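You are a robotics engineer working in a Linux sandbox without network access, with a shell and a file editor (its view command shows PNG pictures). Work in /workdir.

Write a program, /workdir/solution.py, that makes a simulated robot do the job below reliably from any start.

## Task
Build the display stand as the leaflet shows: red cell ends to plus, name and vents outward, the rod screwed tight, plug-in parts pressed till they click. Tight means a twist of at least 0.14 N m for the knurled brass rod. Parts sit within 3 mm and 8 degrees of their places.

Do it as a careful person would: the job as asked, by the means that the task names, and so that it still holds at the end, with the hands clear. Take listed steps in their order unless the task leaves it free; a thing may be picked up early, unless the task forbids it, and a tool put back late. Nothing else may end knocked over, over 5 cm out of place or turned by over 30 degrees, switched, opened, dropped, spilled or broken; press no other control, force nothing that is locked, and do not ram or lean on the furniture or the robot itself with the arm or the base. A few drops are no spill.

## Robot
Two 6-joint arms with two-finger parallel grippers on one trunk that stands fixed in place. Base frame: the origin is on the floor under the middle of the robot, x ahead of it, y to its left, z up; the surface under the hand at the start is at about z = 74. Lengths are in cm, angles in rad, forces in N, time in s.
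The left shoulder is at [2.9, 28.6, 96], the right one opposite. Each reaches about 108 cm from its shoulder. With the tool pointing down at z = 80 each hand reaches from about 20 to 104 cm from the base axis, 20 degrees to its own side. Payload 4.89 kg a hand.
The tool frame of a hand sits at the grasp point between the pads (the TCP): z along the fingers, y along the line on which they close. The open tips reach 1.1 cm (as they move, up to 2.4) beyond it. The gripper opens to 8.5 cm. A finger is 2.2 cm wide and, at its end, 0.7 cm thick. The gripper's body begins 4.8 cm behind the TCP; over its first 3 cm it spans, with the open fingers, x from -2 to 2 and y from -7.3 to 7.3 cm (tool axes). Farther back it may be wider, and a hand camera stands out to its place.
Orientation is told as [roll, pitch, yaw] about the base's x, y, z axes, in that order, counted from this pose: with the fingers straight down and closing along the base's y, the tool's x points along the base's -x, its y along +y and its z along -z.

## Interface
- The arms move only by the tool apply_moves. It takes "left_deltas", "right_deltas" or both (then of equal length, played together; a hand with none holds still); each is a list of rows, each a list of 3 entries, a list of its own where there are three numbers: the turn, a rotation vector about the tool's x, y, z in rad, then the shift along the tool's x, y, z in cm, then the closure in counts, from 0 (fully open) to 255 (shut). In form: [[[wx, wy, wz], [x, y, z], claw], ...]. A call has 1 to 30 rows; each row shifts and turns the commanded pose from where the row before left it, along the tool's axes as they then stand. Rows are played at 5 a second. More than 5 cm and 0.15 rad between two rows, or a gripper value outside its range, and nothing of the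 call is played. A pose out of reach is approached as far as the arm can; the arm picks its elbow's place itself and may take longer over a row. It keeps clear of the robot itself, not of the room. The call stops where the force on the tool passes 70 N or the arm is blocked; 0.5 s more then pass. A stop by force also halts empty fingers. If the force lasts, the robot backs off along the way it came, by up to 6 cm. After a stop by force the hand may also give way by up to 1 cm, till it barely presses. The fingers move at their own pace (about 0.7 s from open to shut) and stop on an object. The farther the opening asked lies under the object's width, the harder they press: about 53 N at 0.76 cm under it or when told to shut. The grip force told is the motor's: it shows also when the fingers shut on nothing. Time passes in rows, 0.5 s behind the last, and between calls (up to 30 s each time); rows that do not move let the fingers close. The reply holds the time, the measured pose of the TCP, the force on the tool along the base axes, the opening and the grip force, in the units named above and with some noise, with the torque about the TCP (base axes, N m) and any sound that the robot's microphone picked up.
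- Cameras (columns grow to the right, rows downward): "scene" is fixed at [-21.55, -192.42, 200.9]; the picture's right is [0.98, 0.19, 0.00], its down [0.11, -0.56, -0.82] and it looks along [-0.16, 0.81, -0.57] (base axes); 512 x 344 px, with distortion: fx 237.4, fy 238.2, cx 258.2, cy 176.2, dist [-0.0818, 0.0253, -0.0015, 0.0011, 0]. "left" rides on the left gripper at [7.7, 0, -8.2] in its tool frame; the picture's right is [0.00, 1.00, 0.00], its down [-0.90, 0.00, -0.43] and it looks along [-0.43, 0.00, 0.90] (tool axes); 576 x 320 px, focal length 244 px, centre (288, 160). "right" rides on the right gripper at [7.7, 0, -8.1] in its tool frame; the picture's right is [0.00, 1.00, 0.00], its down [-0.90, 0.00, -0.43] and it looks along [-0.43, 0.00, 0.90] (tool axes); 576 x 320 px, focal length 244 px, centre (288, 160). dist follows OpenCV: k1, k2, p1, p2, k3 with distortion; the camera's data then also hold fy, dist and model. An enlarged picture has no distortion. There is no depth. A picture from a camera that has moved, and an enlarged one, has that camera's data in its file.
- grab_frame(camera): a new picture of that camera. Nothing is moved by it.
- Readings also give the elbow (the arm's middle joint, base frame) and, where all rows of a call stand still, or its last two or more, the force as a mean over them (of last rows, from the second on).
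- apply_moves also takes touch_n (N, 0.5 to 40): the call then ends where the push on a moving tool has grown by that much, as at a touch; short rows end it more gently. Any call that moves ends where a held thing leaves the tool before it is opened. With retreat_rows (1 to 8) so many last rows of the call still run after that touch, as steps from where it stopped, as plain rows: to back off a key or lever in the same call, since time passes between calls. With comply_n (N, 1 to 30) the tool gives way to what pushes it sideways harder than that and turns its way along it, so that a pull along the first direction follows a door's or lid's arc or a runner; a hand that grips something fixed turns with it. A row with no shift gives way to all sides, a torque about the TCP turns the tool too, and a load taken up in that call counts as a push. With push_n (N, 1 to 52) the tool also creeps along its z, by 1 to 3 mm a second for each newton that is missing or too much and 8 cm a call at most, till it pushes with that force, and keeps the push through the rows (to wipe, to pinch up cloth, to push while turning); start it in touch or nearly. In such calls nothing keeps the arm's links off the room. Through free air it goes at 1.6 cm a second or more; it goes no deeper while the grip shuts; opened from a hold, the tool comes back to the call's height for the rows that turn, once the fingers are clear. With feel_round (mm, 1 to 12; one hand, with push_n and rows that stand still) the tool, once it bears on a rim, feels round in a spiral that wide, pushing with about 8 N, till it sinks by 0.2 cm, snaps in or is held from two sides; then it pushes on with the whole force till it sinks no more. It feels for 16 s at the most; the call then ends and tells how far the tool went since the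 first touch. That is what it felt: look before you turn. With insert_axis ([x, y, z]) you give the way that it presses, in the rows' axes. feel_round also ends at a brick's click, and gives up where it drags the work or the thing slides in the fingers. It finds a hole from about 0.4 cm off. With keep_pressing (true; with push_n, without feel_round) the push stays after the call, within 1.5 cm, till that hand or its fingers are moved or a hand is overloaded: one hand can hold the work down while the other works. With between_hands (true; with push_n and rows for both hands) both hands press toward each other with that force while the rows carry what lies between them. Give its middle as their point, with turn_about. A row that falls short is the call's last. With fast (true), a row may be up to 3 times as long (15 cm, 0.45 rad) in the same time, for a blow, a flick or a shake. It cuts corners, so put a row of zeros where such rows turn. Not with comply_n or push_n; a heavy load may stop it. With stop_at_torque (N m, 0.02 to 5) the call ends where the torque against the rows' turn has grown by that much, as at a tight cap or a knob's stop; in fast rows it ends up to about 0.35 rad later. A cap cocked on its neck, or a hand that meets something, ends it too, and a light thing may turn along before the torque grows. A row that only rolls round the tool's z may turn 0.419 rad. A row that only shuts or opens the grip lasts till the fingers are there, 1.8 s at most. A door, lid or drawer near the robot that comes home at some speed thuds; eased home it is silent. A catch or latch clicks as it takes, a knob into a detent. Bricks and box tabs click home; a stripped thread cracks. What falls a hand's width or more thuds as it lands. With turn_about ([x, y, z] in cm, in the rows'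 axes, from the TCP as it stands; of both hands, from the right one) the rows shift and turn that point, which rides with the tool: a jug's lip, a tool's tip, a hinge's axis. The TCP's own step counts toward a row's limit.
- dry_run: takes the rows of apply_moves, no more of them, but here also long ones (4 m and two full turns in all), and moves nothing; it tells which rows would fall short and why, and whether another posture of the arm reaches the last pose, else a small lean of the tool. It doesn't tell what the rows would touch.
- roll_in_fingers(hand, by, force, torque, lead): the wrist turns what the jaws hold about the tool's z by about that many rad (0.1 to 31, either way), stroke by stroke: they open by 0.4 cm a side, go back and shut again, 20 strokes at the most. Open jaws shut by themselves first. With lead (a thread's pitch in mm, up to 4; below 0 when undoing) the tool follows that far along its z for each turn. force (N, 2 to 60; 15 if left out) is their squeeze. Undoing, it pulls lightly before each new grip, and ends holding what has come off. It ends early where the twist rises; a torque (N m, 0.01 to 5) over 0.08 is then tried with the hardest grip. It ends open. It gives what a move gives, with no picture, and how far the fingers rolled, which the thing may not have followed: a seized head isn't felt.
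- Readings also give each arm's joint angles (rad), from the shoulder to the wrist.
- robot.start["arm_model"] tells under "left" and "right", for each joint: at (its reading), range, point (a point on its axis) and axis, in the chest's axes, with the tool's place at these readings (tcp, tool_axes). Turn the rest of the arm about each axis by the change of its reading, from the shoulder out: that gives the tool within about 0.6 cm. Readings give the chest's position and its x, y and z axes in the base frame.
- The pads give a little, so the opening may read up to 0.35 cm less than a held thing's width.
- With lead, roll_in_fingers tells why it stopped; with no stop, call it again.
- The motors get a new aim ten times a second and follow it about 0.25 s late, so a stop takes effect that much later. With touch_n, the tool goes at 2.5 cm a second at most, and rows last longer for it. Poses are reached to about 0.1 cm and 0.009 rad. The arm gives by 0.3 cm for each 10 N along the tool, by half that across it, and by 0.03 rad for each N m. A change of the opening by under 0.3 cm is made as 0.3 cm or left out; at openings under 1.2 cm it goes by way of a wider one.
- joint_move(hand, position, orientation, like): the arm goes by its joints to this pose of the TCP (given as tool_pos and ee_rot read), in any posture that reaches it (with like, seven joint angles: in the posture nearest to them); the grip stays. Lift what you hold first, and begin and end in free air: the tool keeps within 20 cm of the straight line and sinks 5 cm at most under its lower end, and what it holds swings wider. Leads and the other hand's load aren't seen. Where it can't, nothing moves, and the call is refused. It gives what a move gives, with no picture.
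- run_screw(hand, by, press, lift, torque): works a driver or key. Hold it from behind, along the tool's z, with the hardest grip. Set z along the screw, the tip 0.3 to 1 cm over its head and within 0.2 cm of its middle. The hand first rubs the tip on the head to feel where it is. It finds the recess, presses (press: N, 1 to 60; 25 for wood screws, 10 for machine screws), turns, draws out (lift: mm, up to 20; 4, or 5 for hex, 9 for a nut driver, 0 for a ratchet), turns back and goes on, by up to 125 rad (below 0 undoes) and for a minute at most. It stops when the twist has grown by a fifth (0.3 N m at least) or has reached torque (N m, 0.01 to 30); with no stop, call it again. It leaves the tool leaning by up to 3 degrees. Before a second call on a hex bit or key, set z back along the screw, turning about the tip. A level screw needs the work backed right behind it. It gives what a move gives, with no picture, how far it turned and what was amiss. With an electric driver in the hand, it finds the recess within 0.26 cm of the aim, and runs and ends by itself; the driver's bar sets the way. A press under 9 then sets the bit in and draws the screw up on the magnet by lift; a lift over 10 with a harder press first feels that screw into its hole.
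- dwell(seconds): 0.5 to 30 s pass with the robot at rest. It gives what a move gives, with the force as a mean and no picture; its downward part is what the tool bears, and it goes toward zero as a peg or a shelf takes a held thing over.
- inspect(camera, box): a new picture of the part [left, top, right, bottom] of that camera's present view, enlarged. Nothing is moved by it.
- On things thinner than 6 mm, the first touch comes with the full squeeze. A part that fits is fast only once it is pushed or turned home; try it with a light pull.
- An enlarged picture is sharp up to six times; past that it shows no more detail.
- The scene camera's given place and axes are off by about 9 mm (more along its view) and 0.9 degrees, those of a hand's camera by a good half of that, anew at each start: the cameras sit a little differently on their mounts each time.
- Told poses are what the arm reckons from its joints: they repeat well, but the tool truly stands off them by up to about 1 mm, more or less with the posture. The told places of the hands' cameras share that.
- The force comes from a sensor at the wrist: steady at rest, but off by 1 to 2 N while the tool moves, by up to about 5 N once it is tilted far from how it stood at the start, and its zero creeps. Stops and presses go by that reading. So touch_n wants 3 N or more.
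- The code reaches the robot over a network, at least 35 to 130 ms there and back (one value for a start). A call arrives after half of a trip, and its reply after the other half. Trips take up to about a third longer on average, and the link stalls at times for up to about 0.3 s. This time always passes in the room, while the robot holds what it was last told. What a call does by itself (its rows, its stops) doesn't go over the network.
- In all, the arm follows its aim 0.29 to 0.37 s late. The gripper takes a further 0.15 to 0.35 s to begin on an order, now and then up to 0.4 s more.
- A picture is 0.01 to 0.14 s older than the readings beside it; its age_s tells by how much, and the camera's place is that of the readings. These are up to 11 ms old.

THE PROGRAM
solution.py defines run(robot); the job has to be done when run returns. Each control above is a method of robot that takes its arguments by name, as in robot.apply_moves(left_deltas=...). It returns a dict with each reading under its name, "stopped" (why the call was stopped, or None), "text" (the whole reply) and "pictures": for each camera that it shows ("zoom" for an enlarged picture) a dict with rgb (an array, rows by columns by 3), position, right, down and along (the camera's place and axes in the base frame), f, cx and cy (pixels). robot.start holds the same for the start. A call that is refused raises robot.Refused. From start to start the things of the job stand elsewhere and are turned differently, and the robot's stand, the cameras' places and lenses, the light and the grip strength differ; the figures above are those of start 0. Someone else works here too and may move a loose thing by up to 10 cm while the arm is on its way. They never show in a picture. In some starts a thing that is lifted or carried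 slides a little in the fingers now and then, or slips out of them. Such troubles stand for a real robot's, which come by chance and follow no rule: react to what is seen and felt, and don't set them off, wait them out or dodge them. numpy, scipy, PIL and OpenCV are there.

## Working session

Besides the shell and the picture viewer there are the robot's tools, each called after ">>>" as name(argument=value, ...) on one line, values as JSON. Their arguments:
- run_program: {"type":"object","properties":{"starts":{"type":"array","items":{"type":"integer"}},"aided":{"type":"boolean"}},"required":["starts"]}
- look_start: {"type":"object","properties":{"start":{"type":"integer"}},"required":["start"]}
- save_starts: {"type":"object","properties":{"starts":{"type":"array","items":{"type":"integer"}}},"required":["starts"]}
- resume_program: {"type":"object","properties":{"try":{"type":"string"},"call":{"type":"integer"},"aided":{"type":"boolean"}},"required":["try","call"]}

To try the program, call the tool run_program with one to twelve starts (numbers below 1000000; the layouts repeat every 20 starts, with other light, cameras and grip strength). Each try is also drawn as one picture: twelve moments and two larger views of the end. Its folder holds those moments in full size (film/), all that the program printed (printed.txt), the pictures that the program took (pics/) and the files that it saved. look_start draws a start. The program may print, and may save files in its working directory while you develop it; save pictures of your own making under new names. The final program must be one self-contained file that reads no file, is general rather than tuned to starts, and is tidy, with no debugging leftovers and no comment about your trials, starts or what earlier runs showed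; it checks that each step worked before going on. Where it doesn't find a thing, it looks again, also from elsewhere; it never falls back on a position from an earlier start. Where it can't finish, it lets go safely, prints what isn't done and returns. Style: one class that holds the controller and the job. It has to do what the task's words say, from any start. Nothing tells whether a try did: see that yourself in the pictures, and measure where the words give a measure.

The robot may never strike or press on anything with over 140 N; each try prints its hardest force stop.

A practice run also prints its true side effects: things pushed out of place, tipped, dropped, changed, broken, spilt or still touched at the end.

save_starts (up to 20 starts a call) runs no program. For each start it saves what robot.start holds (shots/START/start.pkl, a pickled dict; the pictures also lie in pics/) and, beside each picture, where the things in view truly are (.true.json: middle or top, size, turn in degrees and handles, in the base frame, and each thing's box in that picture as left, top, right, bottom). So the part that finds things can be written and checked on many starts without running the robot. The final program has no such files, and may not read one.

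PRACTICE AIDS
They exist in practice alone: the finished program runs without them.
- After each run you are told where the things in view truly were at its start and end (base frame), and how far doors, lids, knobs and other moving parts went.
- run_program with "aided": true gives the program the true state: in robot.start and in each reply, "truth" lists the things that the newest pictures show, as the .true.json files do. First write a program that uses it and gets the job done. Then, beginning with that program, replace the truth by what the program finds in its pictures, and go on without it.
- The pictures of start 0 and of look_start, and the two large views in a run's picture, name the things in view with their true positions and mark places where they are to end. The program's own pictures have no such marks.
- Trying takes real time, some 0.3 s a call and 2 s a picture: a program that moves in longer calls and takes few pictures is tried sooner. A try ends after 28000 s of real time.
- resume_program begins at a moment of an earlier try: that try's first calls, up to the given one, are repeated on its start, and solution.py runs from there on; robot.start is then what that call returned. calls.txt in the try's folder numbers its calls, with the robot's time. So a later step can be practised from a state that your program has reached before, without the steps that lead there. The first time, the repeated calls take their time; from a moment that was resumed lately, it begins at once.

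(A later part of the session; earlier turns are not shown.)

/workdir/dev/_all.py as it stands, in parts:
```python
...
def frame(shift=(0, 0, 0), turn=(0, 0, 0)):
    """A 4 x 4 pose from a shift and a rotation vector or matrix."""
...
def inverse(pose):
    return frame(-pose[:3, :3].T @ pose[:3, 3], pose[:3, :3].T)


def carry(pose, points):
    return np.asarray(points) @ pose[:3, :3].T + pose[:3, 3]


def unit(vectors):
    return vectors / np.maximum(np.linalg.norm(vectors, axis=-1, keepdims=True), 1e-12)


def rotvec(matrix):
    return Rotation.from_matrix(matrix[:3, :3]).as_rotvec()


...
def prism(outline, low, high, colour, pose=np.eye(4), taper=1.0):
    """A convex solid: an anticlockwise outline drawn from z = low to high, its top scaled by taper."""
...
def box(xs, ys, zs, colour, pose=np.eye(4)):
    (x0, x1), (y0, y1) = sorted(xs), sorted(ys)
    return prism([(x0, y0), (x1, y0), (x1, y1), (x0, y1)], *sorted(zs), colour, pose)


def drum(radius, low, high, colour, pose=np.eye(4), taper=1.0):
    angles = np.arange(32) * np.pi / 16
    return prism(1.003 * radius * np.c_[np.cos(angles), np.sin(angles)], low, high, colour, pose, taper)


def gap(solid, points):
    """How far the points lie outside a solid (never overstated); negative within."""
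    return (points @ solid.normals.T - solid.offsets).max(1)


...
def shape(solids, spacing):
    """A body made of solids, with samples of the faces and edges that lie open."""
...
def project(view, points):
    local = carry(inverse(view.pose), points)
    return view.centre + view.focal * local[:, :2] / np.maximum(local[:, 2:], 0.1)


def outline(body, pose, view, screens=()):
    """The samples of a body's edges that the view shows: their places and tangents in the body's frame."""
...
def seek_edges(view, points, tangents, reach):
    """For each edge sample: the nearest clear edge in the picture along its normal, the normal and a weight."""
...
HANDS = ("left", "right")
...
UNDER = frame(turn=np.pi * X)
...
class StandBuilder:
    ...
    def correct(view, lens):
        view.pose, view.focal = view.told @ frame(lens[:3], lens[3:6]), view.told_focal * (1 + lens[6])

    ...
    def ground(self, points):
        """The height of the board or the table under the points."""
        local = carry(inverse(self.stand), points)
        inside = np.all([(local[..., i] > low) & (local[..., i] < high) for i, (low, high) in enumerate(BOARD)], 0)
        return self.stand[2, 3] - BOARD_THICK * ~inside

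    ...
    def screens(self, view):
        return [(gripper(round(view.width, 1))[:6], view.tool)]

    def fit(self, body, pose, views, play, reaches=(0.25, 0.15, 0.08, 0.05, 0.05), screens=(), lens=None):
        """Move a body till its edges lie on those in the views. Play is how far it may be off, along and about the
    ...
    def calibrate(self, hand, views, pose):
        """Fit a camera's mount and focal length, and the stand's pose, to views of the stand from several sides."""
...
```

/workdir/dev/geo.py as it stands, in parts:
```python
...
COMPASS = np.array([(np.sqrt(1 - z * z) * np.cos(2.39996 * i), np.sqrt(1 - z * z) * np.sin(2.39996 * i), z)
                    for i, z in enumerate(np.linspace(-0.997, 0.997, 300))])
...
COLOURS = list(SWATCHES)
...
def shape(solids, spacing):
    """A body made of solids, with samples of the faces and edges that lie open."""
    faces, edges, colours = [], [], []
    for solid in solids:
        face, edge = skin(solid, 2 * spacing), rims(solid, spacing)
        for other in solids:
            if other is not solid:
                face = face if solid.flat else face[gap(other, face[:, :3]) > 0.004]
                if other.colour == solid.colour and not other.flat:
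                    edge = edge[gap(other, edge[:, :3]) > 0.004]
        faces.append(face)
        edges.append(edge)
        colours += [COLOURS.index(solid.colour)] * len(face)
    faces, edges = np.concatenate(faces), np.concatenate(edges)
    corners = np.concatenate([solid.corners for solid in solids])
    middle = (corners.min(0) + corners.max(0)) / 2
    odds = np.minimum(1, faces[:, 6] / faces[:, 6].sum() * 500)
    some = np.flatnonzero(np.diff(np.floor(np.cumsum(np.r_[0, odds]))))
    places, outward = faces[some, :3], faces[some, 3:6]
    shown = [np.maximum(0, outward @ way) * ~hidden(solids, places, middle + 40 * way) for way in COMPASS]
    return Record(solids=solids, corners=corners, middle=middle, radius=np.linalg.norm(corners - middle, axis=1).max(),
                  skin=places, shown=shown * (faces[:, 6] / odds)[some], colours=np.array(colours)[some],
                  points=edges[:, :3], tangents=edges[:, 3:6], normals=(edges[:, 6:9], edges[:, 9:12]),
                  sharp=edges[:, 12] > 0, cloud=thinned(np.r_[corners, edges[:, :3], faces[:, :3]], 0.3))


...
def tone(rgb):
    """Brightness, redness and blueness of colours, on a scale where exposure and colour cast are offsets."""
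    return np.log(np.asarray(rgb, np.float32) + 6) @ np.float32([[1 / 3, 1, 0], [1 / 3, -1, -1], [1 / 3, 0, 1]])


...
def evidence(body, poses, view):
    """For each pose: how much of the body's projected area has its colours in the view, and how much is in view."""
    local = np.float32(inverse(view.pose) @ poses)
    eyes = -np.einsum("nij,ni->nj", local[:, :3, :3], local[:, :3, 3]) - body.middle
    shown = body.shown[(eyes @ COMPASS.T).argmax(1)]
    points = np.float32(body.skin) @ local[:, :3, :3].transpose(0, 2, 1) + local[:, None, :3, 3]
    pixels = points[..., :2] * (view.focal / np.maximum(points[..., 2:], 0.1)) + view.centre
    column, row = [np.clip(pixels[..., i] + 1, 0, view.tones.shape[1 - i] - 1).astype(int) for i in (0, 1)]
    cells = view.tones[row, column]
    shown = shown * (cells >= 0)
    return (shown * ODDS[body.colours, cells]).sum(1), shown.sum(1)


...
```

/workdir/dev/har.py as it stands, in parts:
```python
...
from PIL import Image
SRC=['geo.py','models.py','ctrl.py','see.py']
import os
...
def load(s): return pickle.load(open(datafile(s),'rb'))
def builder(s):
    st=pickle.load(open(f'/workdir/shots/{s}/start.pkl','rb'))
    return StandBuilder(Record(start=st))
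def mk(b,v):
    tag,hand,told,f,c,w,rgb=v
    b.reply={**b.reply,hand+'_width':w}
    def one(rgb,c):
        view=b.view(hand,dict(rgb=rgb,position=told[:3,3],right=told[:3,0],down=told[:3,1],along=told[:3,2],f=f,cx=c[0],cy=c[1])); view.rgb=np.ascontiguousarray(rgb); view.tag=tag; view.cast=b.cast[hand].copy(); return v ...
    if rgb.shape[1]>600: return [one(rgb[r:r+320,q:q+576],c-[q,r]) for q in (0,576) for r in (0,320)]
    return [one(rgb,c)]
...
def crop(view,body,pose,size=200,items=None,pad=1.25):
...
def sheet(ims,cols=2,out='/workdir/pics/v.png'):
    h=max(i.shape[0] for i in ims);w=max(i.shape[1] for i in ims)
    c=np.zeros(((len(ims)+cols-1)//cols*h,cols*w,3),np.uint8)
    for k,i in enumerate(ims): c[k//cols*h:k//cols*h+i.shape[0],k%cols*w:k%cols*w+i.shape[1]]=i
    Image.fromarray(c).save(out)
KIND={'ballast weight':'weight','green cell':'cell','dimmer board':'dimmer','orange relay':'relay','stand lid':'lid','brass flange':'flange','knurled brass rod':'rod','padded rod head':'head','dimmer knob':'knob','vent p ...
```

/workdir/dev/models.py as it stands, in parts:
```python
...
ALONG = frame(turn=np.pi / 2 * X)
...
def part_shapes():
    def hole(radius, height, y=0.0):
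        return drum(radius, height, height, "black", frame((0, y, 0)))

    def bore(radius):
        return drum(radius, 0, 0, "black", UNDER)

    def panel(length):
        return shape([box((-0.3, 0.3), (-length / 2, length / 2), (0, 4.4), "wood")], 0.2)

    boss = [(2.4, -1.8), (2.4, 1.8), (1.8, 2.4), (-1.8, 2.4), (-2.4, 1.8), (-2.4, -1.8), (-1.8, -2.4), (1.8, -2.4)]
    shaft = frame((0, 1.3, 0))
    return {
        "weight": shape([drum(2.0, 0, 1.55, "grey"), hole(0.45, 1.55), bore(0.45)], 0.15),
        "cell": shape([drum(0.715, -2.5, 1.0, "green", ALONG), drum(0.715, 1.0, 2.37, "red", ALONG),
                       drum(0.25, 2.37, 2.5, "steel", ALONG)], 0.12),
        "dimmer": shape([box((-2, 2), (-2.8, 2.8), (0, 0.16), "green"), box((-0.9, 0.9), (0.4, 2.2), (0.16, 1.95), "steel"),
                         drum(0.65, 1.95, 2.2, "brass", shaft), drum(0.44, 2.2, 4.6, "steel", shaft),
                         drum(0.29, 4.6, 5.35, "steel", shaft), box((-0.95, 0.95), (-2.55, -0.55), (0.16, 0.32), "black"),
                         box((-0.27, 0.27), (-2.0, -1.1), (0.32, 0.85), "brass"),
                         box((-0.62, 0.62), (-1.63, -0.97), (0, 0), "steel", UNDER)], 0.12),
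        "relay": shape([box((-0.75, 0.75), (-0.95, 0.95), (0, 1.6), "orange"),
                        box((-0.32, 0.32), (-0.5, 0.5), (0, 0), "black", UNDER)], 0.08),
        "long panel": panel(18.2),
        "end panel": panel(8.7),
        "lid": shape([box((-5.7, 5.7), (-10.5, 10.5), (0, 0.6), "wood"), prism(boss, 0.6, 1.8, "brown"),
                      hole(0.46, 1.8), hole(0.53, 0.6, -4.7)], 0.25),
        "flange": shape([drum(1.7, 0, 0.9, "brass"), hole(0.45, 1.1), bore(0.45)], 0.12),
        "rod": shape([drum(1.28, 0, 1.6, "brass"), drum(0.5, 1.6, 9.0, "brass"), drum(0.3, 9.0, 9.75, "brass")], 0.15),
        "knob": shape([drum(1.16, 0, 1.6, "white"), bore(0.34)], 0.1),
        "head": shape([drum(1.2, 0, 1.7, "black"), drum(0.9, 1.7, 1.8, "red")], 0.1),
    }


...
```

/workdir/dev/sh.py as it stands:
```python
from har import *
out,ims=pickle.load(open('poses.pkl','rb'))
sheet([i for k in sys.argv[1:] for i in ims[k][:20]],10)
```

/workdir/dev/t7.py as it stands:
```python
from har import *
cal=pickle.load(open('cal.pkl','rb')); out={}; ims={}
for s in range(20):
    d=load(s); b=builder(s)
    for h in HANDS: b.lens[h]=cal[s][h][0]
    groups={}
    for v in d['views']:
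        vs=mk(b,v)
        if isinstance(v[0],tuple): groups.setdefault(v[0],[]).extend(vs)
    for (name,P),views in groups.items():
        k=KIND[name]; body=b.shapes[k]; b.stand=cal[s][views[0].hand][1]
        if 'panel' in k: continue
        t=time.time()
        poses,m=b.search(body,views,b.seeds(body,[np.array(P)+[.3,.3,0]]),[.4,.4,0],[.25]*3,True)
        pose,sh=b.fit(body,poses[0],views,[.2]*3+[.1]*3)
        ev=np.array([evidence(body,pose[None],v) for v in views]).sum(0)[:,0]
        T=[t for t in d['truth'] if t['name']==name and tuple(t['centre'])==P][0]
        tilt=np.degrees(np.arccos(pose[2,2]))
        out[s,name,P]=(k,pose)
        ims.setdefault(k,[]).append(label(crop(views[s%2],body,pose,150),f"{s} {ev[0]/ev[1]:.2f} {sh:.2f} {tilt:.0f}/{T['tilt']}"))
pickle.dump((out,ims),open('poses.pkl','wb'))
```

View /workdir/pics/v.png

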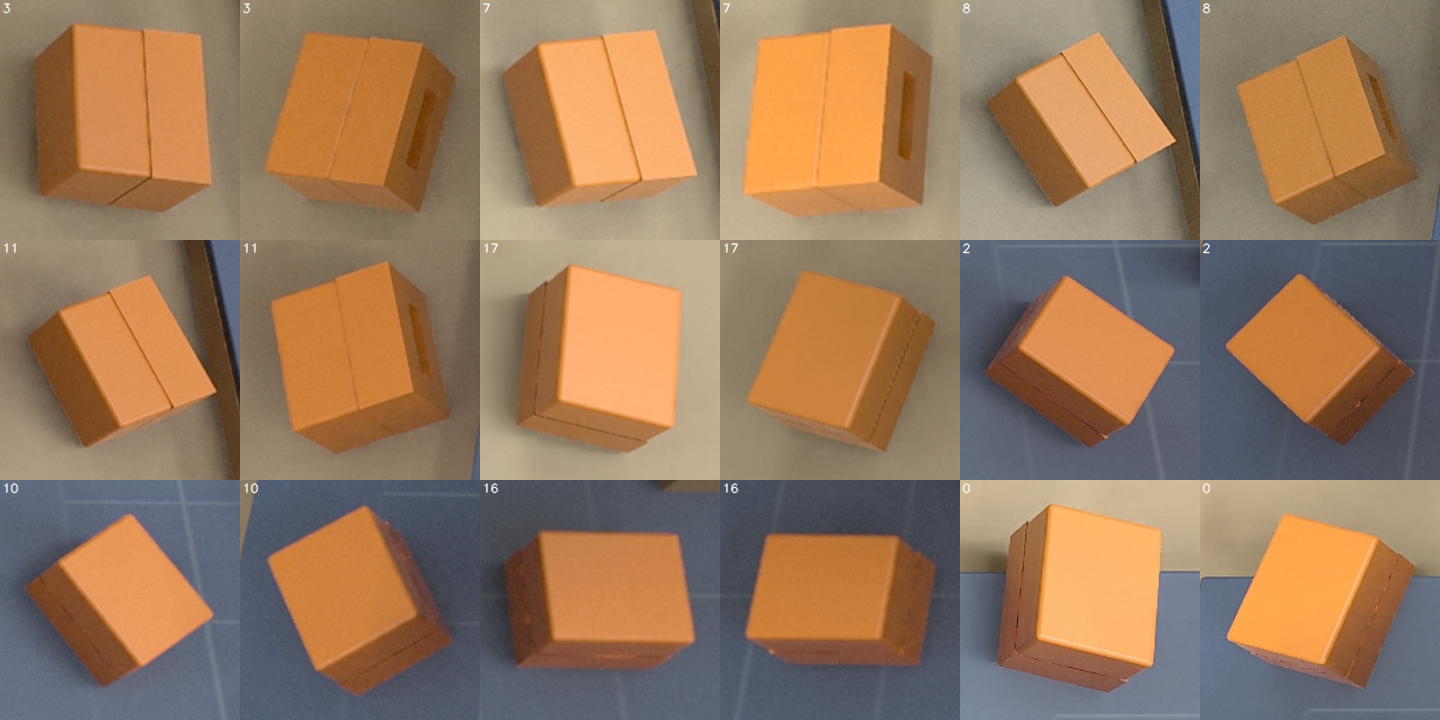

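```bash
cd /workdir/dev; cat >> har.py <<'E'
def samples(solids,spacing):
    top=[];rows=[]
    for si,s in enumerate(solids):
        for a,b,one,other in s.edges:
            A,B=s.corners[a],s.corners[b]; n=max(1,int(np.linalg.norm(B-A)/spacing))
            n1,n2=(s.normals[-1],s.normals[-1]) if s.flat else (s.normals[one],s.normals[other])
            for t in (np.arange(n)+.5)/n:
                top.append((si,a,b,t)); rows.append(np.r_[A+t*(B-A),unit(B-A),n1,n2,s.flat or n1@n2<.9])
    top=np.array(top);rows=np.array(rows);keep=np.ones(len(top),bool)
    for si,o in enumerate(solids):
        if o.flat: continue
        same=np.array([solids[int(k)].colour==o.colour for k in top[:,0]])&(top[:,0]!=si)
        keep&=~(same&(gap(o,rows[:,:3])<.004))
    top=top[keep];rows=rows[keep]
    off=np.cumsum([0]+[len(s.corners) for s in solids])
    ia=(off[top[:,0].astype(int)]+top[:,1]).astype(int);ib=(off[top[:,0].astype(int)]+top[:,2]).astype(int);t=top[:,3:4]
    def pts(sol):
        c=np.concatenate([s.corners for s in sol]);return c[ia]*(1-t)+c[ib]*t
    return Record(solids=solids,points=rows[:,:3],tangents=rows[:,3:6],normals=(rows[:,6:9],rows[:,9:12]),sharp=rows[:,12]>0,corners=np.concatenate([s.corners for s in solids])),pts
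def jointfit(build,par,cases,reaches=(.2,.15,.1,.07,.05,.05),spacing=.08,sig=(.2,.2,.2,.1,.1,.1),b=None):
    """cases: list of [pose, views]; shared dimensions"""
    names=list(par); n=len(names); x=np.array([par[k] for k in names],float); x0=x.copy(); mkb=lambda x:build(Record(**dict(zip(names,x))))
    for reach in reaches:
        body,pts=samples(mkb(x),spacing); p0=pts(mkb(x)); dp=np.array([(pts(mkb(x+np.eye(n)[i]*1e-4))-p0)/1e-4 for i in range(n)])
        J=[];r=[];w=[];wd=[]
        for ci,(pose,views) in enumerate(cases):
            for v in views:
                idx=outline(body,pose,v,b.screens(v) if b else ())
                if len(idx)<5: continue
                P=carry(pose,p0[idx]); L=carry(inverse(v.pose),P); span=max(2,round(reach*v.focal/np.median(L[:,2])))
                f,nr,we=seek_edges(v,P,body.tangents[idx]@pose[:3,:3].T,span)
                push=(np.c_[nr,-(nr*L[:,:2]).sum(1)/L[:,2]]*v.focal/L[:,2:])@v.pose[:3,:3].T
                j=np.zeros((len(idx),n+6*len(cases))); j[:,:n]=np.einsum('kij,ij->ik',dp[:,idx],push@pose[:3,:3]); j[:,n+6*ci:n+6*ci+6]=np.c_[push,np.cross(P-pose[:3,3],push)]
                J.append(j);r.append(((project(v,P)-f)*nr).sum(1));w.append(we);wd.append(np.full(len(idx),.3+span/5))
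        J,r,w,wd=map(np.concatenate,(J,r,w,wd)); K=np.diag(np.r_[np.full(n,.2),np.tile(sig,len(cases))]**-2.); d=np.zeros(J.shape[1])
        for _ in range(8):
            t=w/(1+((r+J@d)/wd)**2)**1.5/wd**2/6; H=J.T@(J*t[:,None])+K
            d=-np.linalg.solve(H,J.T@(t*r)+K@np.r_[x-x0,np.zeros(len(d)-n)])
        x=x+d[:n]
        for ci,c in enumerate(cases):
            e=d[n+6*ci:n+6*ci+6]; c[0]=frame(c[0][:3,3]+e[:3],cv2.Rodrigues(e[3:])[0]@c[0][:3,:3])
    sd=np.sqrt(np.diag(np.linalg.inv(H)))
    print('res',np.median(np.abs(r+J@d)).round(2),', '.join(f'{k}={x[i]:.3f}({sd[i]*1000:.0f})' for i,k in enumerate(names)))
    return samples(mkb(x),spacing)[0]
def closeups(kind,starts=range(20)):
    cal=pickle.load(open('cal.pkl','rb')); out,_=pickle.load(open('poses.pkl','rb')); cases=[]
    for s in starts:
        if s==14: continue
        d=load(s); b=builder(s); groups={}
        for h in HANDS: b.lens[h]=cal[s][h][0]
        for v in d['views']:
            if v[0]=='whole' or (isinstance(v[0],tuple) and KIND[v[0][0]]==kind):
                vs=mk(b,v)
                if v[0]!='whole': groups.setdefault(v[0],[]).extend(vs)
        for key,views in groups.items():
            for v in views: v.s=s; v.stand=cal[s][v.hand][1]
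            cases.append([out[(s,)+key][1] if (s,)+key in out else frame(key[1]),views])
    return cases
E
cat > t9.py <<'E'
from har import *
b=builder(0)
cases=[c for c in closeups('relay')]
body=b.shapes['relay']
for c in cases:
    if c[1][0].s in (3,7,8,11):
        best=None
        for a in (np.pi/2,-np.pi/2):
            p=c[0]@frame(body.middle)@frame(turn=a*Y)@frame(-body.middle)
            if p[1,2]>0: c[0]=b.fit(body,p,c[1],[.2]*3+[.1]*3)[0]; break
def build(p): return [box((-p.w,p.w),(-p.l,p.l),(0,p.s),'orange'),box((-p.w2,p.w2),(-p.l2,p.l2),(p.s,p.h),'red'),box((-p.a,p.a),(-p.c,p.c),(0,0),'black',UNDER)]
bd=jointfit(build,dict(w=.75,l=.95,w2=.75,l2=.95,s=.68,h=1.6,a=.26,c=.46),cases)
ims=[crop(c[1][1],bd,c[0],200) for c in cases if c[1][0].s in (3,7,8,11,17,2,10,16)]
cases=[c for c in closeups('dimmer') if c[1][0].s!=11]
def build(p):
    sh=frame((0,p.py,0))
    return [box((-p.w,p.w),(-p.l,p.l),(0,p.t),'green'),box((-p.pw,p.pw),(p.py-p.pl,p.py+p.pl),(p.t,p.ph),'steel'),drum(p.nr,p.ph,p.nh,'brass',sh),drum(p.sr,p.nh,p.sh,'steel',sh),drum(p.tr,p.sh,p.th,'steel',sh),
      box((-p.kw,p.kw),(p.ky-p.kl,p.ky+p.kl),(p.t,p.kh),'black'),box((-p.bw,p.bw),(p.by-p.bl,p.by+p.bl),(p.kh,p.bh),'brass'),box((-p.a,p.a),(-p.oy-p.c,-p.oy+p.c),(0,0),'steel',UNDER)]
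bd=jointfit(build,dict(w=2,l=2.8,t=.16,py=1.3,pw=.9,pl=.9,ph=1.95,nr=.65,nh=2.2,sr=.44,sh=4.6,tr=.29,th=5.35,kw=.95,kl=1,ky=-1.55,kh=.32,bw=.27,bl=.45,by=-1.55,bh=.85,a=.62,c=.33,oy=1.3),cases)
for c in cases:
    if c[1][0].s in (3,6,10,15,17,19,13,7): ims.append(crop(c[1][0],bd,c[0],400,pad=1.05))
sheet([np.hstack(ims[:2]),np.hstack(ims[2:4]),np.hstack(ims[4:6]),np.hstack(ims[6:8])]+ims[8:],4)
E
python3 t9.py
```

```text
res 0.45 w=0.754(2), l=0.949(2), w2=0.737(1), l2=0.940(1), s=0.699(3), h=1.580(3), a=0.219(16), c=0.525(12)
res 0.37 w=1.976(3), l=2.796(1), t=0.169(1), py=1.301(2), pw=0.966(4), pl=0.889(2), ph=2.045(2), nr=0.835(40), nh=2.029(14), sr=0.442(1), sh=4.579(5), tr=0.292(3), th=5.369(4), kw=0.765(11), kl=1.014(6), ky=-1.516(6), kh=0.406(2), bw=0.193(9), bl=0.497(4), by=-1.510(4), bh=0.897(3), a=0.617(7), c=0.329(3), oy=1.299(3)
```

View /workdir/pics/v.png

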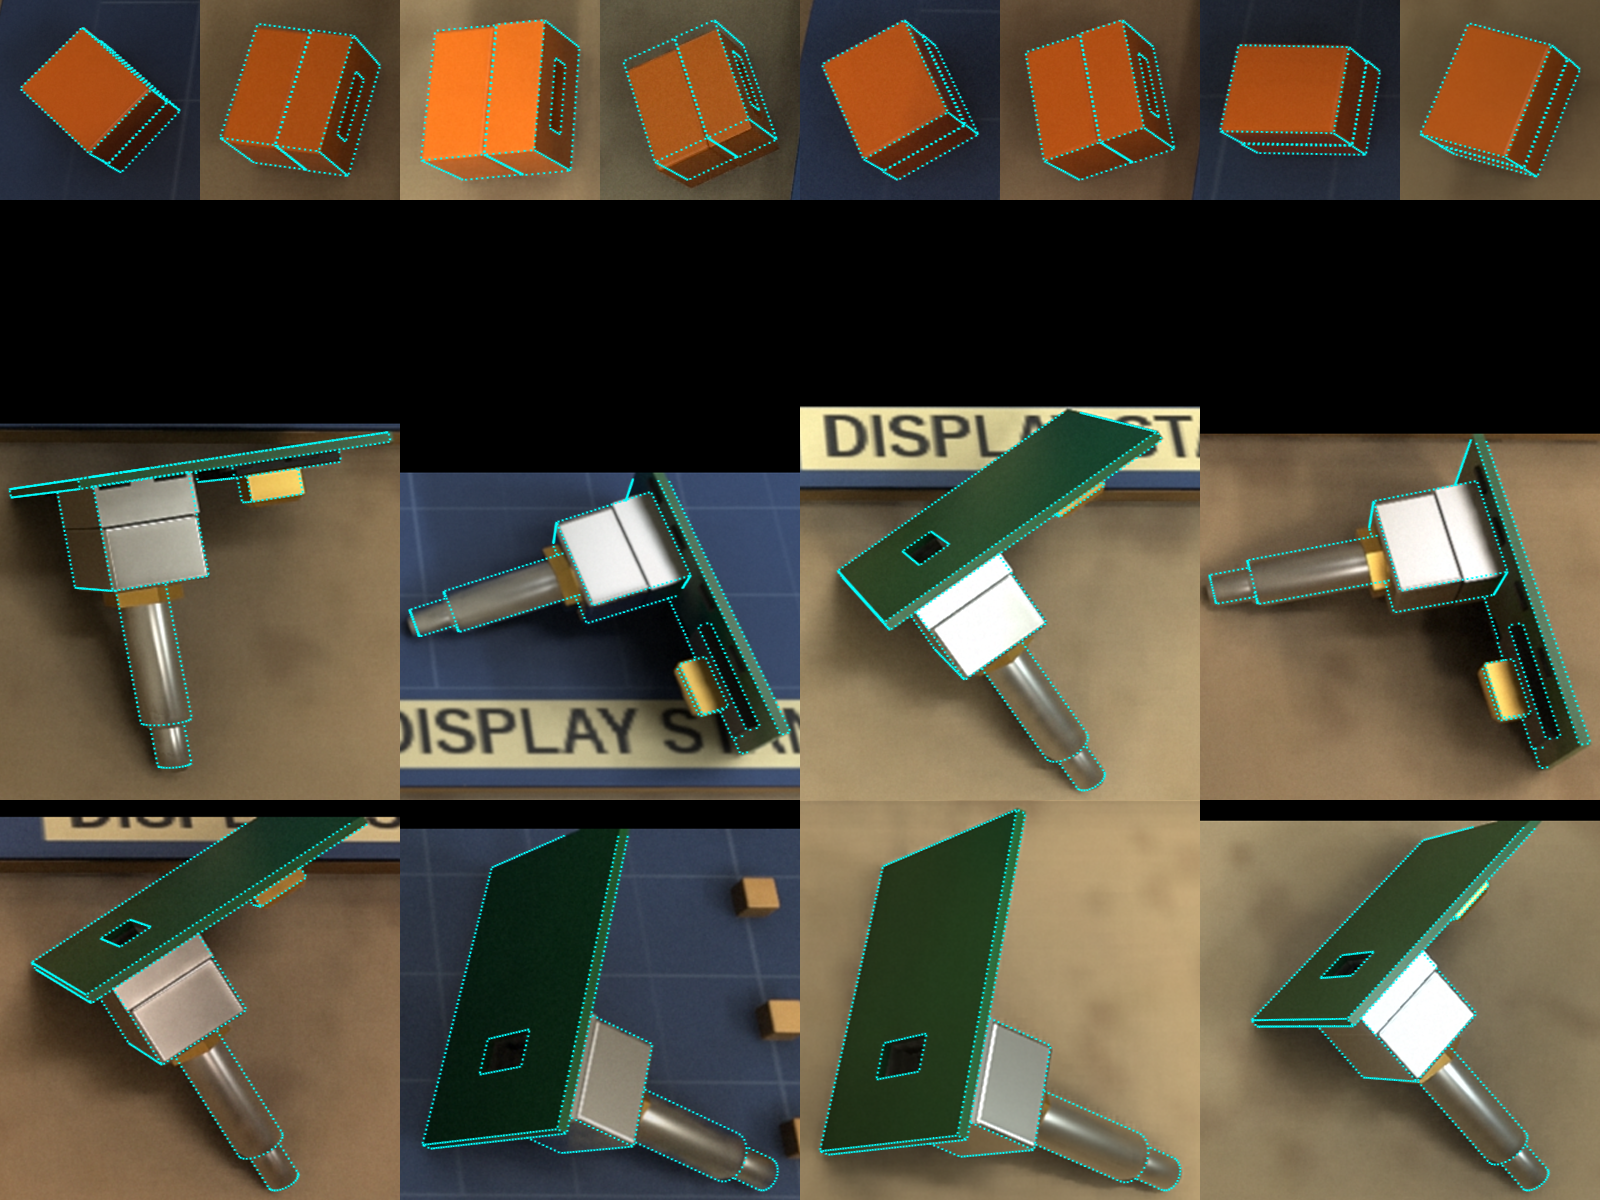

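```bash
cd /workdir/dev; cat > t6.py <<'E'
from har import *
res={}
for s in range(20):
    d=load(s); b=builder(s); res[s]={}; o=[]
    for h in HANDS:
        t=time.time()
        sv=[x for v in d['views'] if v[0]=='survey' and v[1]==h for x in mk(b,v)]
        cal=[x for v in d['views'] if v[0]=='cal' and v[1]==h for x in mk(b,v)]
        P,sh=b.calibrate(h,cal,frame(d['F']+[.5,-.5,.2],[0,0,.0]))
        for v in sv: b.correct(v,b.lens[h])
        P,sh=b.fit(b.shapes['stand'],P,cal+sv,[.5,.5,.5,1e-4,1e-4,.02],(.4,.3,.2,.12,.08,.05,.05),lens=b.lens[h])
        res[s][h]=(b.lens[h].copy(),P)
        o.append(f"{(P[:3,3]-d['F']).round(2)} {rotvec(P)[2]:.4f} {sh:.2f} {b.lens[h][6]:.4f}")
    print(s,' | '.join(o))
pickle.dump(res,open('cal.pkl','wb'))
E
python3 t6.py
```

```text
0 [0.02 0.02 0.04] -0.0005 0.91 -0.0019 | [ 0.02  0.01 -0.01] -0.0010 0.91 -0.0031
1 [ 0.02  0.12 -0.02] -0.0004 0.88 -0.0019 | [0.04 0.13 0.07] -0.0002 0.86 -0.0045
2 [ 0.06 -0.01 -0.02] 0.0013 0.90 -0.0031 | [ 0.06 -0.04 -0.02] -0.0002 0.88 -0.0056
3 [ 0.03 -0.05 -0.  ] 0.0005 0.90 -0.0066 | [-0.   -0.01 -0.04] -0.0006 0.90 -0.0035
4 [-0.05  0.04 -0.11] 0.0007 0.89 -0.0031 | [-0.01 -0.03 -0.01] 0.0011 0.91 -0.0028
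5 [0.03 0.05 0.07] 0.0011 0.90 -0.0036 | [ 0.07 -0.09  0.01] -0.0002 0.90 0.0000
6 [-0.    0.02 -0.02] -0.0025 0.85 -0.0024 | [0.   0.05 0.05] -0.0009 0.90 0.0000
7 [-0.04  0.01 -0.04] 0.0002 0.89 -0.0051 | [-0.02  0.    0.02] -0.0003 0.91 -0.0046
8 [-0.01  0.08  0.  ] 0.0005 0.91 0.0003 | [-0.02  0.09  0.03] 0.0011 0.87 0.0030
9 [-0.06 -0.05 -0.11] 0.0012 0.90 -0.0048 | [ 0.01  0.01 -0.1 ] -0.0002 0.91 -0.0003
10 [-0.   -0.05  0.1 ] -0.0030 0.85 0.0011 | [0.03 0.24 0.86] 0.0035 0.61 -0.0047
11 [0.03 0.02 0.03] 0.0001 0.89 -0.0018 | [ 0.04  0.05 -0.08] -0.0008 0.90 -0.0047
12 [-0.07 -0.01 -0.16] 0.0010 0.90 -0.0015 | [ 0.05 -0.05  0.04] 0.0013 0.89 0.0015
13 [ 0.01 -0.02 -0.11] 0.0001 0.90 -0.0022 | [0.05 0.09 0.04] 0.0013 0.92 -0.0044
14 [0.04 0.02 0.  ] -0.0017 0.91 -0.0019 | [0.05 0.02 0.02] -0.0008 0.91 -0.0054
15 [ 0.02  0.1  -0.04] 0.0012 0.87 -0.0029 | [-0.04  0.1   0.02] 0.0011 0.89 -0.0046
16 [-0.06 -0.02 -0.08] 0.0004 0.86 -0.0062 | [-0.04  0.   -0.13] 0.0006 0.89 0.0002
17 [-0.01  0.01 -0.06] 0.0006 0.89 -0.0039 | [-0.05  0.08 -0.02] 0.0017 0.87 -0.0061
18 [-0.01  0.01  0.02] 0.0023 0.89 -0.0076 | [-0.09  0.01 -0.02] -0.0007 0.89 -0.0048
19 [0.03 0.06 0.02] -0.0010 0.91 -0.0021 | [ 0.03 -0.01 -0.02] -0.0006 0.88 0.0025
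```

```bash
cd /workdir/dev; python3 - <<'E'
s=open('models.py').read()
a=s.index('        "dimmer": shape('); b=s.index('        "long panel"')
s=s[:a]+'''        "dimmer": shape([box((-1.98, 1.98), (-2.8, 2.8), (0, 0.165), "green"), box((-0.96, 0.96), (0.41, 2.19), (0.165, 2.05), "steel"),
                         drum(0.62, 2.05, 2.3, "brass", shaft), drum(0.44, 2.3, 4.58, "steel", shaft),
                         drum(0.29, 4.58, 5.37, "steel", shaft), box((-0.76, 0.76), (-2.5, -0.5), (0.165, 0.4), "black"),
                         box((-0.19, 0.19), (-2.0, -1.0), (0.4, 0.92), "brass"),
                         box((-0.62, 0.62), (-1.63, -0.97), (0, 0), "black", UNDER)], 0.12),
        "relay": shape([box((-0.75, 0.75), (-0.95, 0.95), (0, 1.59), "orange"),
                        box((-0.23, 0.23), (-0.53, 0.53), (0, 0), "orange", UNDER),
                        box((-0.756, 0.756), (-0.956, 0.956), (0.7, 0.7), "orange")], 0.08),
'''+s[b:]
open('models.py','w').write(s)
E
sed -i 's/        if s==14: continue/        if s==10: continue/' har.py
python3 t7.py; python3 sh.py cell weight flange head knob
cat > t10.py <<'E'
from har import *
def good(kind):
    cs=closeups(kind); return cs
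def up(cs): return [c for c in cs if c[0][2,2]>.995]
jointfit(lambda p:[drum(p.r,-p.a,p.m,'green',ALONG),drum(p.r2,p.m,p.e,'red',ALONG),drum(p.tr,p.e,2.5,'steel',ALONG)],dict(r=.715,r2=.715,a=2.5,m=1,e=2.37,tr=.25),good('cell'),sig=(.2,.2,.2,.1,.1,.1))
for kind,build,par in [
 ('weight',lambda p:[drum(p.r,0,p.s,'grey'),drum(p.t,p.h,p.h,'white'),drum(p.o,p.h,p.h,'black')],dict(r=2,s=1.5,t=1.9,h=1.6,o=.45)),
 ('flange',lambda p:[drum(p.r,0,p.s,'brass'),drum(p.o,p.h,p.h,'black')],dict(r=1.7,s=.9,h=1.1,o=.45)),
 ('head',lambda p:[drum(p.r,0,p.s,'black'),drum(p.o,p.s,p.h,'red')],dict(r=1.2,s=1.7,h=1.8,o=.9)),
 ('knob',lambda p:[drum(p.r,0,p.s,'white')],dict(r=1.16,s=1.6)),
 ('lid',lambda p:[box((-p.w,p.w),(-p.l,p.l),(0,p.t),'wood'),prism([(p.a,-p.c),(p.a,p.c),(p.c,p.a),(-p.c,p.a),(-p.a,p.c),(-p.a,-p.c),(-p.c,-p.a),(p.c,-p.a)],p.t,p.h,'brown'),drum(p.o,p.h,p.h,'black')],dict(w=5.7,l=10.5,t=.6,a=2.4,c=1.8,h=1.8,o=.46))]:
    cs=up(good(kind))
    for c in cs:
        b=builder(0); b.stand=c[1][0].stand
        c[0]=frame([*c[0][:2,3],b.ground(c[0][:3,3]+0) if kind!='lid' else b.stand[2,3]],[0,0,np.arctan2(c[0][1,0],c[0][0,0])])
    print(kind,len(cs),end=' '); jointfit(build,par,cs,sig=(.2,.2,.001,1e-4,1e-4,.1))
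jointfit(lambda p:[drum(p.r,0,p.h,'brass'),drum(p.s,p.h,p.m,'brass'),drum(p.t,p.m,p.e,'brass')],dict(r=1.28,h=1.6,s=.5,m=9,t=.3,e=9.75),good('rod'))
E
python3 t10.py
```

```text
res 0.36 r=0.705(1), r2=0.710(1), a=2.393(3), m=1.040(2), e=2.373(2), tr=0.062(3)
weight 5 res 0.59 r=1.981(1), s=1.474(5), t=1.899(1), h=1.636(4), o=0.449(3)
flange 19 res 0.54 r=1.697(1), s=0.939(2), h=1.142(4), o=0.449(1)
head 19 res 0.55 r=1.197(1), s=1.671(3), h=1.818(3), o=0.902(1)
knob 11 res 1.14 r=1.139(1), s=1.582(6)
lid 19 res 0.2 w=5.690(1), l=10.495(1), t=0.602(3), a=2.361(1), c=1.804(4), h=1.829(4), o=0.452(4)
res 0.35 r=1.282(2), h=1.517(3), s=0.513(1), m=9.011(4), t=0.283(4), e=9.718(6)
```

View /workdir/pics/v.png

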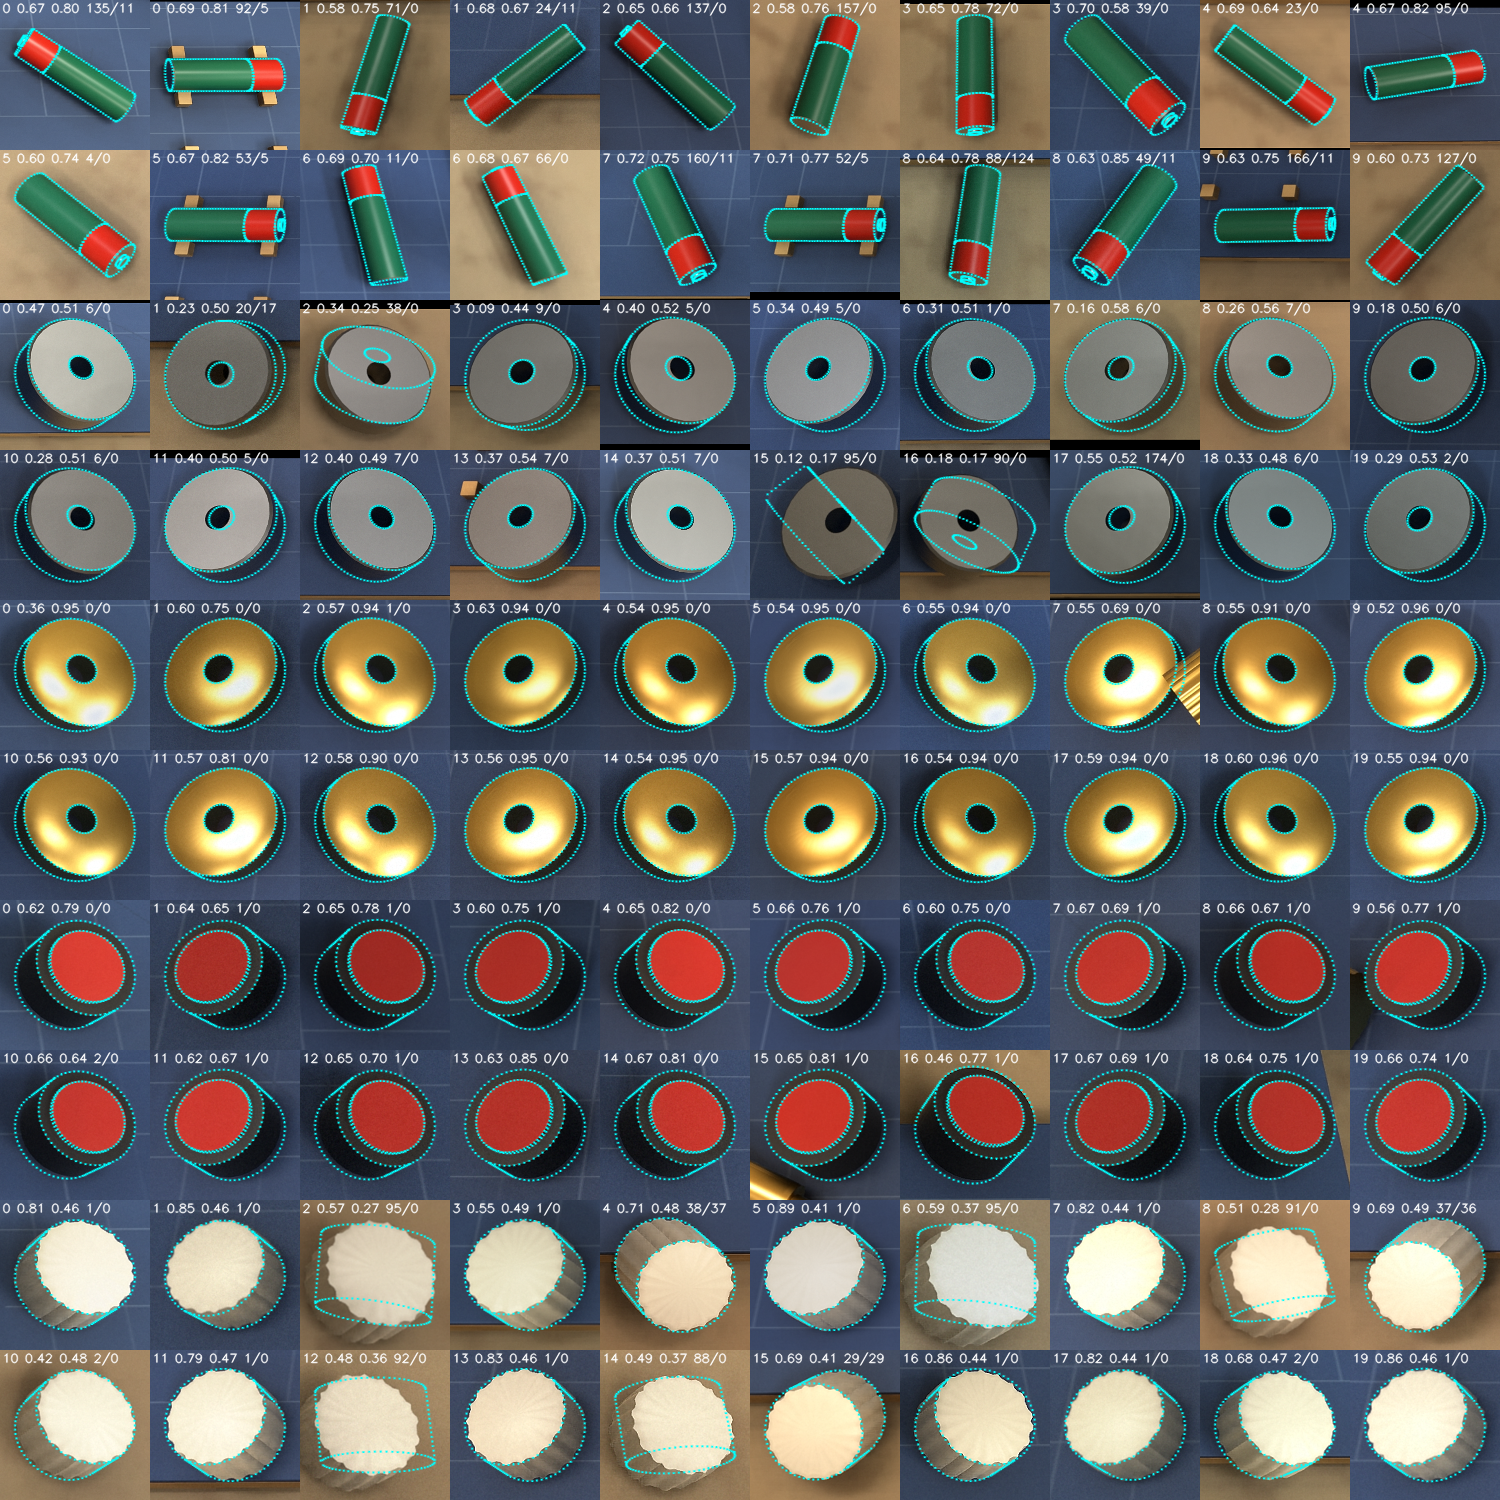

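```bash
cd /workdir/dev; python3 - <<'E'
s=open('geo.py').read()
s=s.replace("skin=places, shown","skin=places, outward=outward, shown")
s=s.replace("    shown = shown * (cells >= 0)\n","    shown = shown * (cells >= 0) * np.clip(0.3 + 1.5 * poses[:, 2, :3] @ body.outward.T, 0.3, 1)\n")
open('geo.py','w').write(s)
s=open('models.py').read()
s=s.replace('''shape([drum(2.0, 0, 1.55, "grey"), hole(0.45, 1.55), bore(0.45)], 0.15)''','''shape([drum(1.99, 0, 1.5, "grey"), drum(1.99, 1.5, 1.61, "grey", taper=0.955), hole(0.45, 1.61), bore(0.45)], 0.15)''')
s=s.replace('''shape([drum(0.715, -2.5, 1.0, "green", ALONG), drum(0.715, 1.0, 2.37, "red", ALONG),
                       drum(0.25, 2.37, 2.5, "steel", ALONG)], 0.12)''','''shape([drum(0.705, -2.42, 1.04, "green", ALONG), drum(0.71, 1.04, 2.38, "red", ALONG)], 0.12)''')
s=s.replace('''[(2.4, -1.8), (2.4, 1.8), (1.8, 2.4), (-1.8, 2.4), (-2.4, 1.8), (-2.4, -1.8), (-1.8, -2.4), (1.8, -2.4)]''','''[(2.37, -1.8), (2.37, 1.8), (1.8, 2.37), (-1.8, 2.37), (-2.37, 1.8), (-2.37, -1.8), (-1.8, -2.37), (1.8, -2.37)]''')
s=s.replace('''drum(1.7, 0, 0.9, "brass"), hole(0.45, 1.1)''','''drum(1.7, 0, 0.92, "brass"), hole(0.45, 1.12)''')
s=s.replace('''drum(1.28, 0, 1.6, "brass"), drum(0.5, 1.6, 9.0, "brass"), drum(0.3, 9.0, 9.75, "brass")''','''drum(1.28, 0, 1.55, "brass"), drum(0.51, 1.55, 9.0, "brass"), drum(0.29, 9.0, 9.73, "brass"), bore(0.42)''')
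s=s.replace('drum(1.16, 0, 1.6, "white")','drum(1.15, 0, 1.6, "white")').replace('drum(1.2, 0, 1.7, "black"), drum(0.9, 1.7, 1.8, "red")','drum(1.2, 0, 1.67, "black"), drum(0.9, 1.67, 1.8, "red")')
open('models.py','w').write(s)
E
cat > t11.py <<'E'
from har import *
import collections
from scipy.cluster.vq import kmeans2
cal=pickle.load(open('cal.pkl','rb')); out,_=pickle.load(open('poses.pkl','rb')); S=collections.defaultdict(list)
rng=np.random.default_rng(0)
def take(b,view,body,pose,tag=None):
    eye=carry(inverse(pose),view.pose[:3,3])-body.middle
    w=body.shown[(COMPASS@eye).argmax()]*np.clip(.3+1.5*body.outward@pose[2,:3],.3,1)**2
    p=project(view,carry(pose,body.skin)).astype(int); ok=(p>=0).all(1)&(p<[576,320]).all(1)&(w>0)
    p=p[ok];w=w[ok];c=body.colours[ok]; ok=view.tones[p[:,1]+1,p[:,0]+1]>=0; p=p[ok];w=w[ok];c=c[ok]
    t=tone(view.image[p[:,1],p[:,0]])-view.cast
    for k in np.unique(c):
        i=np.flatnonzero(c==k)
        if len(i)>8: S[COLOURS[k]].append(t[rng.choice(i,min(60,len(i)),p=w[i]/w[i].sum())])
for s in range(20):
    if s==10: continue
    d=load(s); b=builder(s)
    for h in HANDS: b.lens[h]=cal[s][h][0]
    for v in d['views']:
        for view in mk(b,v):
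            st=b.stand=cal[s][view.hand][1]
            if v[0]=='cal': take(b,view,b.shapes['stand'],st)
            elif v[0]=='survey':
                for name,P in (('board',np.c_[rng.uniform(-13,18,60),rng.uniform(-39,39,60),np.zeros(60)]),('table',np.c_[rng.uniform(-28,-15,40),rng.uniform(-45,45,40),np.full(40,-.9)]),('cloth',np.c_[rng.uniform(13,21,20),rng.uniform(52,58,20),np.full(20,5)])):
                    p=project(view,carry(st,P)).astype(int); p=p[(p>=0).all(1)&(p<[576,320]).all(1)]; p=p[view.tones[p[:,1]+1,p[:,0]+1]>=0]
                    t=tone(view.image[p[:,1],p[:,0]])-view.cast
                    if name!='table': t=t[t[:,2]>.15]
                    else: t=t[np.abs(t[:,2]+.3)<.15]
                    S[name].append(t)
            elif isinstance(v[0],tuple):
                k=KIND[v[0][0]]; body=b.shapes[k]
                T=[t for t in d['truth'] if (t['name'],tuple(t['centre']))==v[0]][0]
                if 'panel' in k or k in('weight','knob'):
                    if T['tilt']>3: continue
                    P=np.array(v[0][1]); pose=frame([P[0],P[1],b.ground(P)])
                    pose=b.fit(body,pose,[view],[.1,.1,.01,1e-4,1e-4,1e-3])[0]
                else: pose=out[(s,)+v[0]][1]
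                take(b,view,body,pose)
M=np.linalg.inv(np.float32([[1/3,1,0],[1/3,-1,-1],[1/3,0,1]])); sc=np.array([.3,.06,.07])
for k,v in S.items():
    v=np.concatenate(v); n={'brass':6,'board':3,'table':3,'cloth':3,'white':4}.get(k,5)
    c,l=kmeans2(v/sc,n,minit='++',seed=1,iter=30); c=c*sc
    print(k,len(v))
    for i in np.argsort(-np.bincount(l)): print('   ',f'{(l==i).mean():.2f}',np.round(np.exp(c[i]@M)-6).astype(int),c[i].round(2),v[l==i].std(0).round(2))
pickle.dump({k:np.concatenate(v) for k,v in S.items()},open('tones.pkl','wb'))
E
python3 t11.py
```

```text
board 2425
    0.49 [ 58  73 101] [ 4.4  -0.21  0.3 ] [0.09 0.02 0.02]
    0.42 [ 67  81 108] [ 4.5  -0.17  0.27] [0.09 0.02 0.02]
    0.09 [47 53 68] [ 4.12 -0.11  0.23] [0.2  0.06 0.03]
table 1682
    0.51 [177 150 111] [ 5.01  0.16 -0.29] [0.09 0.02 0.02]
    0.48 [160 131  94] [ 4.88  0.19 -0.31] [0.12 0.02 0.02]
    0.00 [46 95 65] [ 4.27 -0.66 -0.36] [0.27 0.18 0.06]
cloth 302
    0.43 [ 59  88 124] [ 4.53 -0.36  0.33] [0.12 0.04 0.02]
    0.39 [ 62  89 107] [ 4.5  -0.33  0.17] [0.11 0.04 0.02]
    0.19 [40 61 79] [ 4.16 -0.38  0.24] [0.18 0.03 0.04]
brown 10157
    0.35 [94 71 54] [ 4.35  0.26 -0.26] [0.12 0.02 0.03]
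    0.32 [95 67 45] [ 4.28  0.33 -0.35] [0.15 0.03 0.04]
    0.17 [78 64 53] [ 4.25  0.18 -0.17] [0.23 0.04 0.05]
    0.15 [66 48 35] [ 3.99  0.28 -0.28] [0.23 0.03 0.04]
    0.02 [82 40 23] [ 3.89  0.65 -0.46] [0.44 0.15 0.22]
black 9047
    0.85 [51 49 45] [ 3.99  0.04 -0.08] [0.24 0.03 0.04]
    0.05 [17 20 26] [ 3.27 -0.13  0.21] [0.28 0.1  0.1 ]
    0.04 [57 42 33] [ 3.89  0.26 -0.23] [0.38 0.12 0.15]
    0.03 [147  57  48] [ 4.39  0.89 -0.15] [0.26 0.14 0.04]
    0.03 [188  51  38] [ 4.36  1.23 -0.25] [0.15 0.12 0.07]
brass 5112
    0.45 [151 112  46] [ 4.59  0.29 -0.82] [0.22 0.03 0.05]
    0.28 [197 155  75] [ 4.93  0.23 -0.69] [0.29 0.04 0.06]
    0.12 [199 181 108] [ 5.1   0.1  -0.49] [0.44 0.08 0.1 ]
    0.06 [245 246 204] [ 5.47 -0.   -0.18] [0.18 0.04 0.12]
    0.06 [36 36 33] [ 3.72  0.01 -0.07] [0.38 0.12 0.17]
    0.03 [93 57 16] [ 3.95  0.45 -1.04] [0.41 0.12 0.13]
wood 9120
    0.48 [267 227 158] [ 5.39  0.16 -0.35] [0.14 0.02 0.02]
    0.29 [269 239 175] [ 5.44  0.12 -0.3 ] [0.11 0.02 0.02]
    0.14 [151 127  89] [ 4.83  0.17 -0.34] [0.2  0.03 0.04]
    0.06 [236 234 180] [ 5.4   0.01 -0.25] [0.09 0.03 0.05]
    0.03 [97 87 72] [ 4.51  0.1  -0.17] [0.22 0.05 0.1 ]
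green 6801
    0.39 [38 95 64] [ 4.22 -0.82 -0.37] [0.18 0.07 0.05]
    0.21 [ 73 117  89] [ 4.58 -0.44 -0.25] [0.26 0.12 0.1 ]
    0.15 [45 89 52] [ 4.18 -0.63 -0.5 ] [0.28 0.08 0.11]
    0.14 [22 73 46] [ 3.88 -1.05 -0.41] [0.3  0.09 0.09]
    0.11 [65 76 45] [ 4.2  -0.14 -0.48] [0.27 0.13 0.11]
red 6840
    0.44 [195  55  45] [ 4.45  1.19 -0.19] [0.13 0.06 0.06]
    0.25 [186  34  21] [ 4.08  1.56 -0.42] [0.15 0.06 0.07]
    0.19 [188  41  28] [ 4.21  1.42 -0.32] [0.19 0.06 0.09]
    0.11 [197  77  68] [ 4.68  0.89 -0.12] [0.23 0.12 0.08]
    0.01 [70 68 70] [4.32 0.02 0.03] [0.45 0.2  0.26]
steel 2087
    0.31 [158 150 133] [ 5.03  0.05 -0.12] [0.17 0.04 0.04]
    0.29 [123 111  92] [ 4.74  0.1  -0.18] [0.2  0.03 0.04]
    0.27 [247 244 236] [ 5.51  0.01 -0.03] [0.19 0.02 0.03]
    0.11 [113  92  62] [ 4.53  0.19 -0.37] [0.24 0.04 0.12]
    0.03 [58 62 71] [ 4.24 -0.05  0.13] [0.11 0.08 0.08]
orange 2280
    0.46 [241 129  58] [ 4.86  0.6  -0.74] [0.16 0.06 0.07]
    0.33 [266 130  42] [ 4.8   0.7  -1.04] [0.14 0.03 0.05]
    0.14 [272 127  36] [ 4.75  0.74 -1.17] [0.13 0.02 0.04]
    0.05 [315 146  35] [ 4.84  0.75 -1.3 ] [0.1  0.01 0.04]
    0.02 [116  63  44] [ 4.32  0.57 -0.32] [0.34 0.12 0.17]
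grey 2160
    0.90 [155 152 143] [ 5.05  0.02 -0.05] [0.08 0.02 0.02]
    0.06 [81 76 67] [ 4.39  0.07 -0.11] [0.16 0.03 0.04]
    0.02 [66 67 70] [ 4.3  -0.01  0.04] [0.2  0.03 0.04]
    0.02 [25 32 47] [ 3.68 -0.22  0.32] [0.16 0.05 0.04]
    0.01 [83 69 51] [ 4.28  0.17 -0.28] [0.17 0.03 0.06]
white 1920
    0.87 [244 233 204] [ 5.45  0.04 -0.13] [0.07 0.02 0.02]
    0.06 [164 169 169] [ 5.15 -0.03  0.  ] [0.34 0.04 0.08]
    0.04 [118 113 103] [ 4.76  0.04 -0.09] [0.23 0.03 0.04]
    0.03 [148 131 103] [ 4.88  0.12 -0.23] [0.18 0.03 0.03]
```

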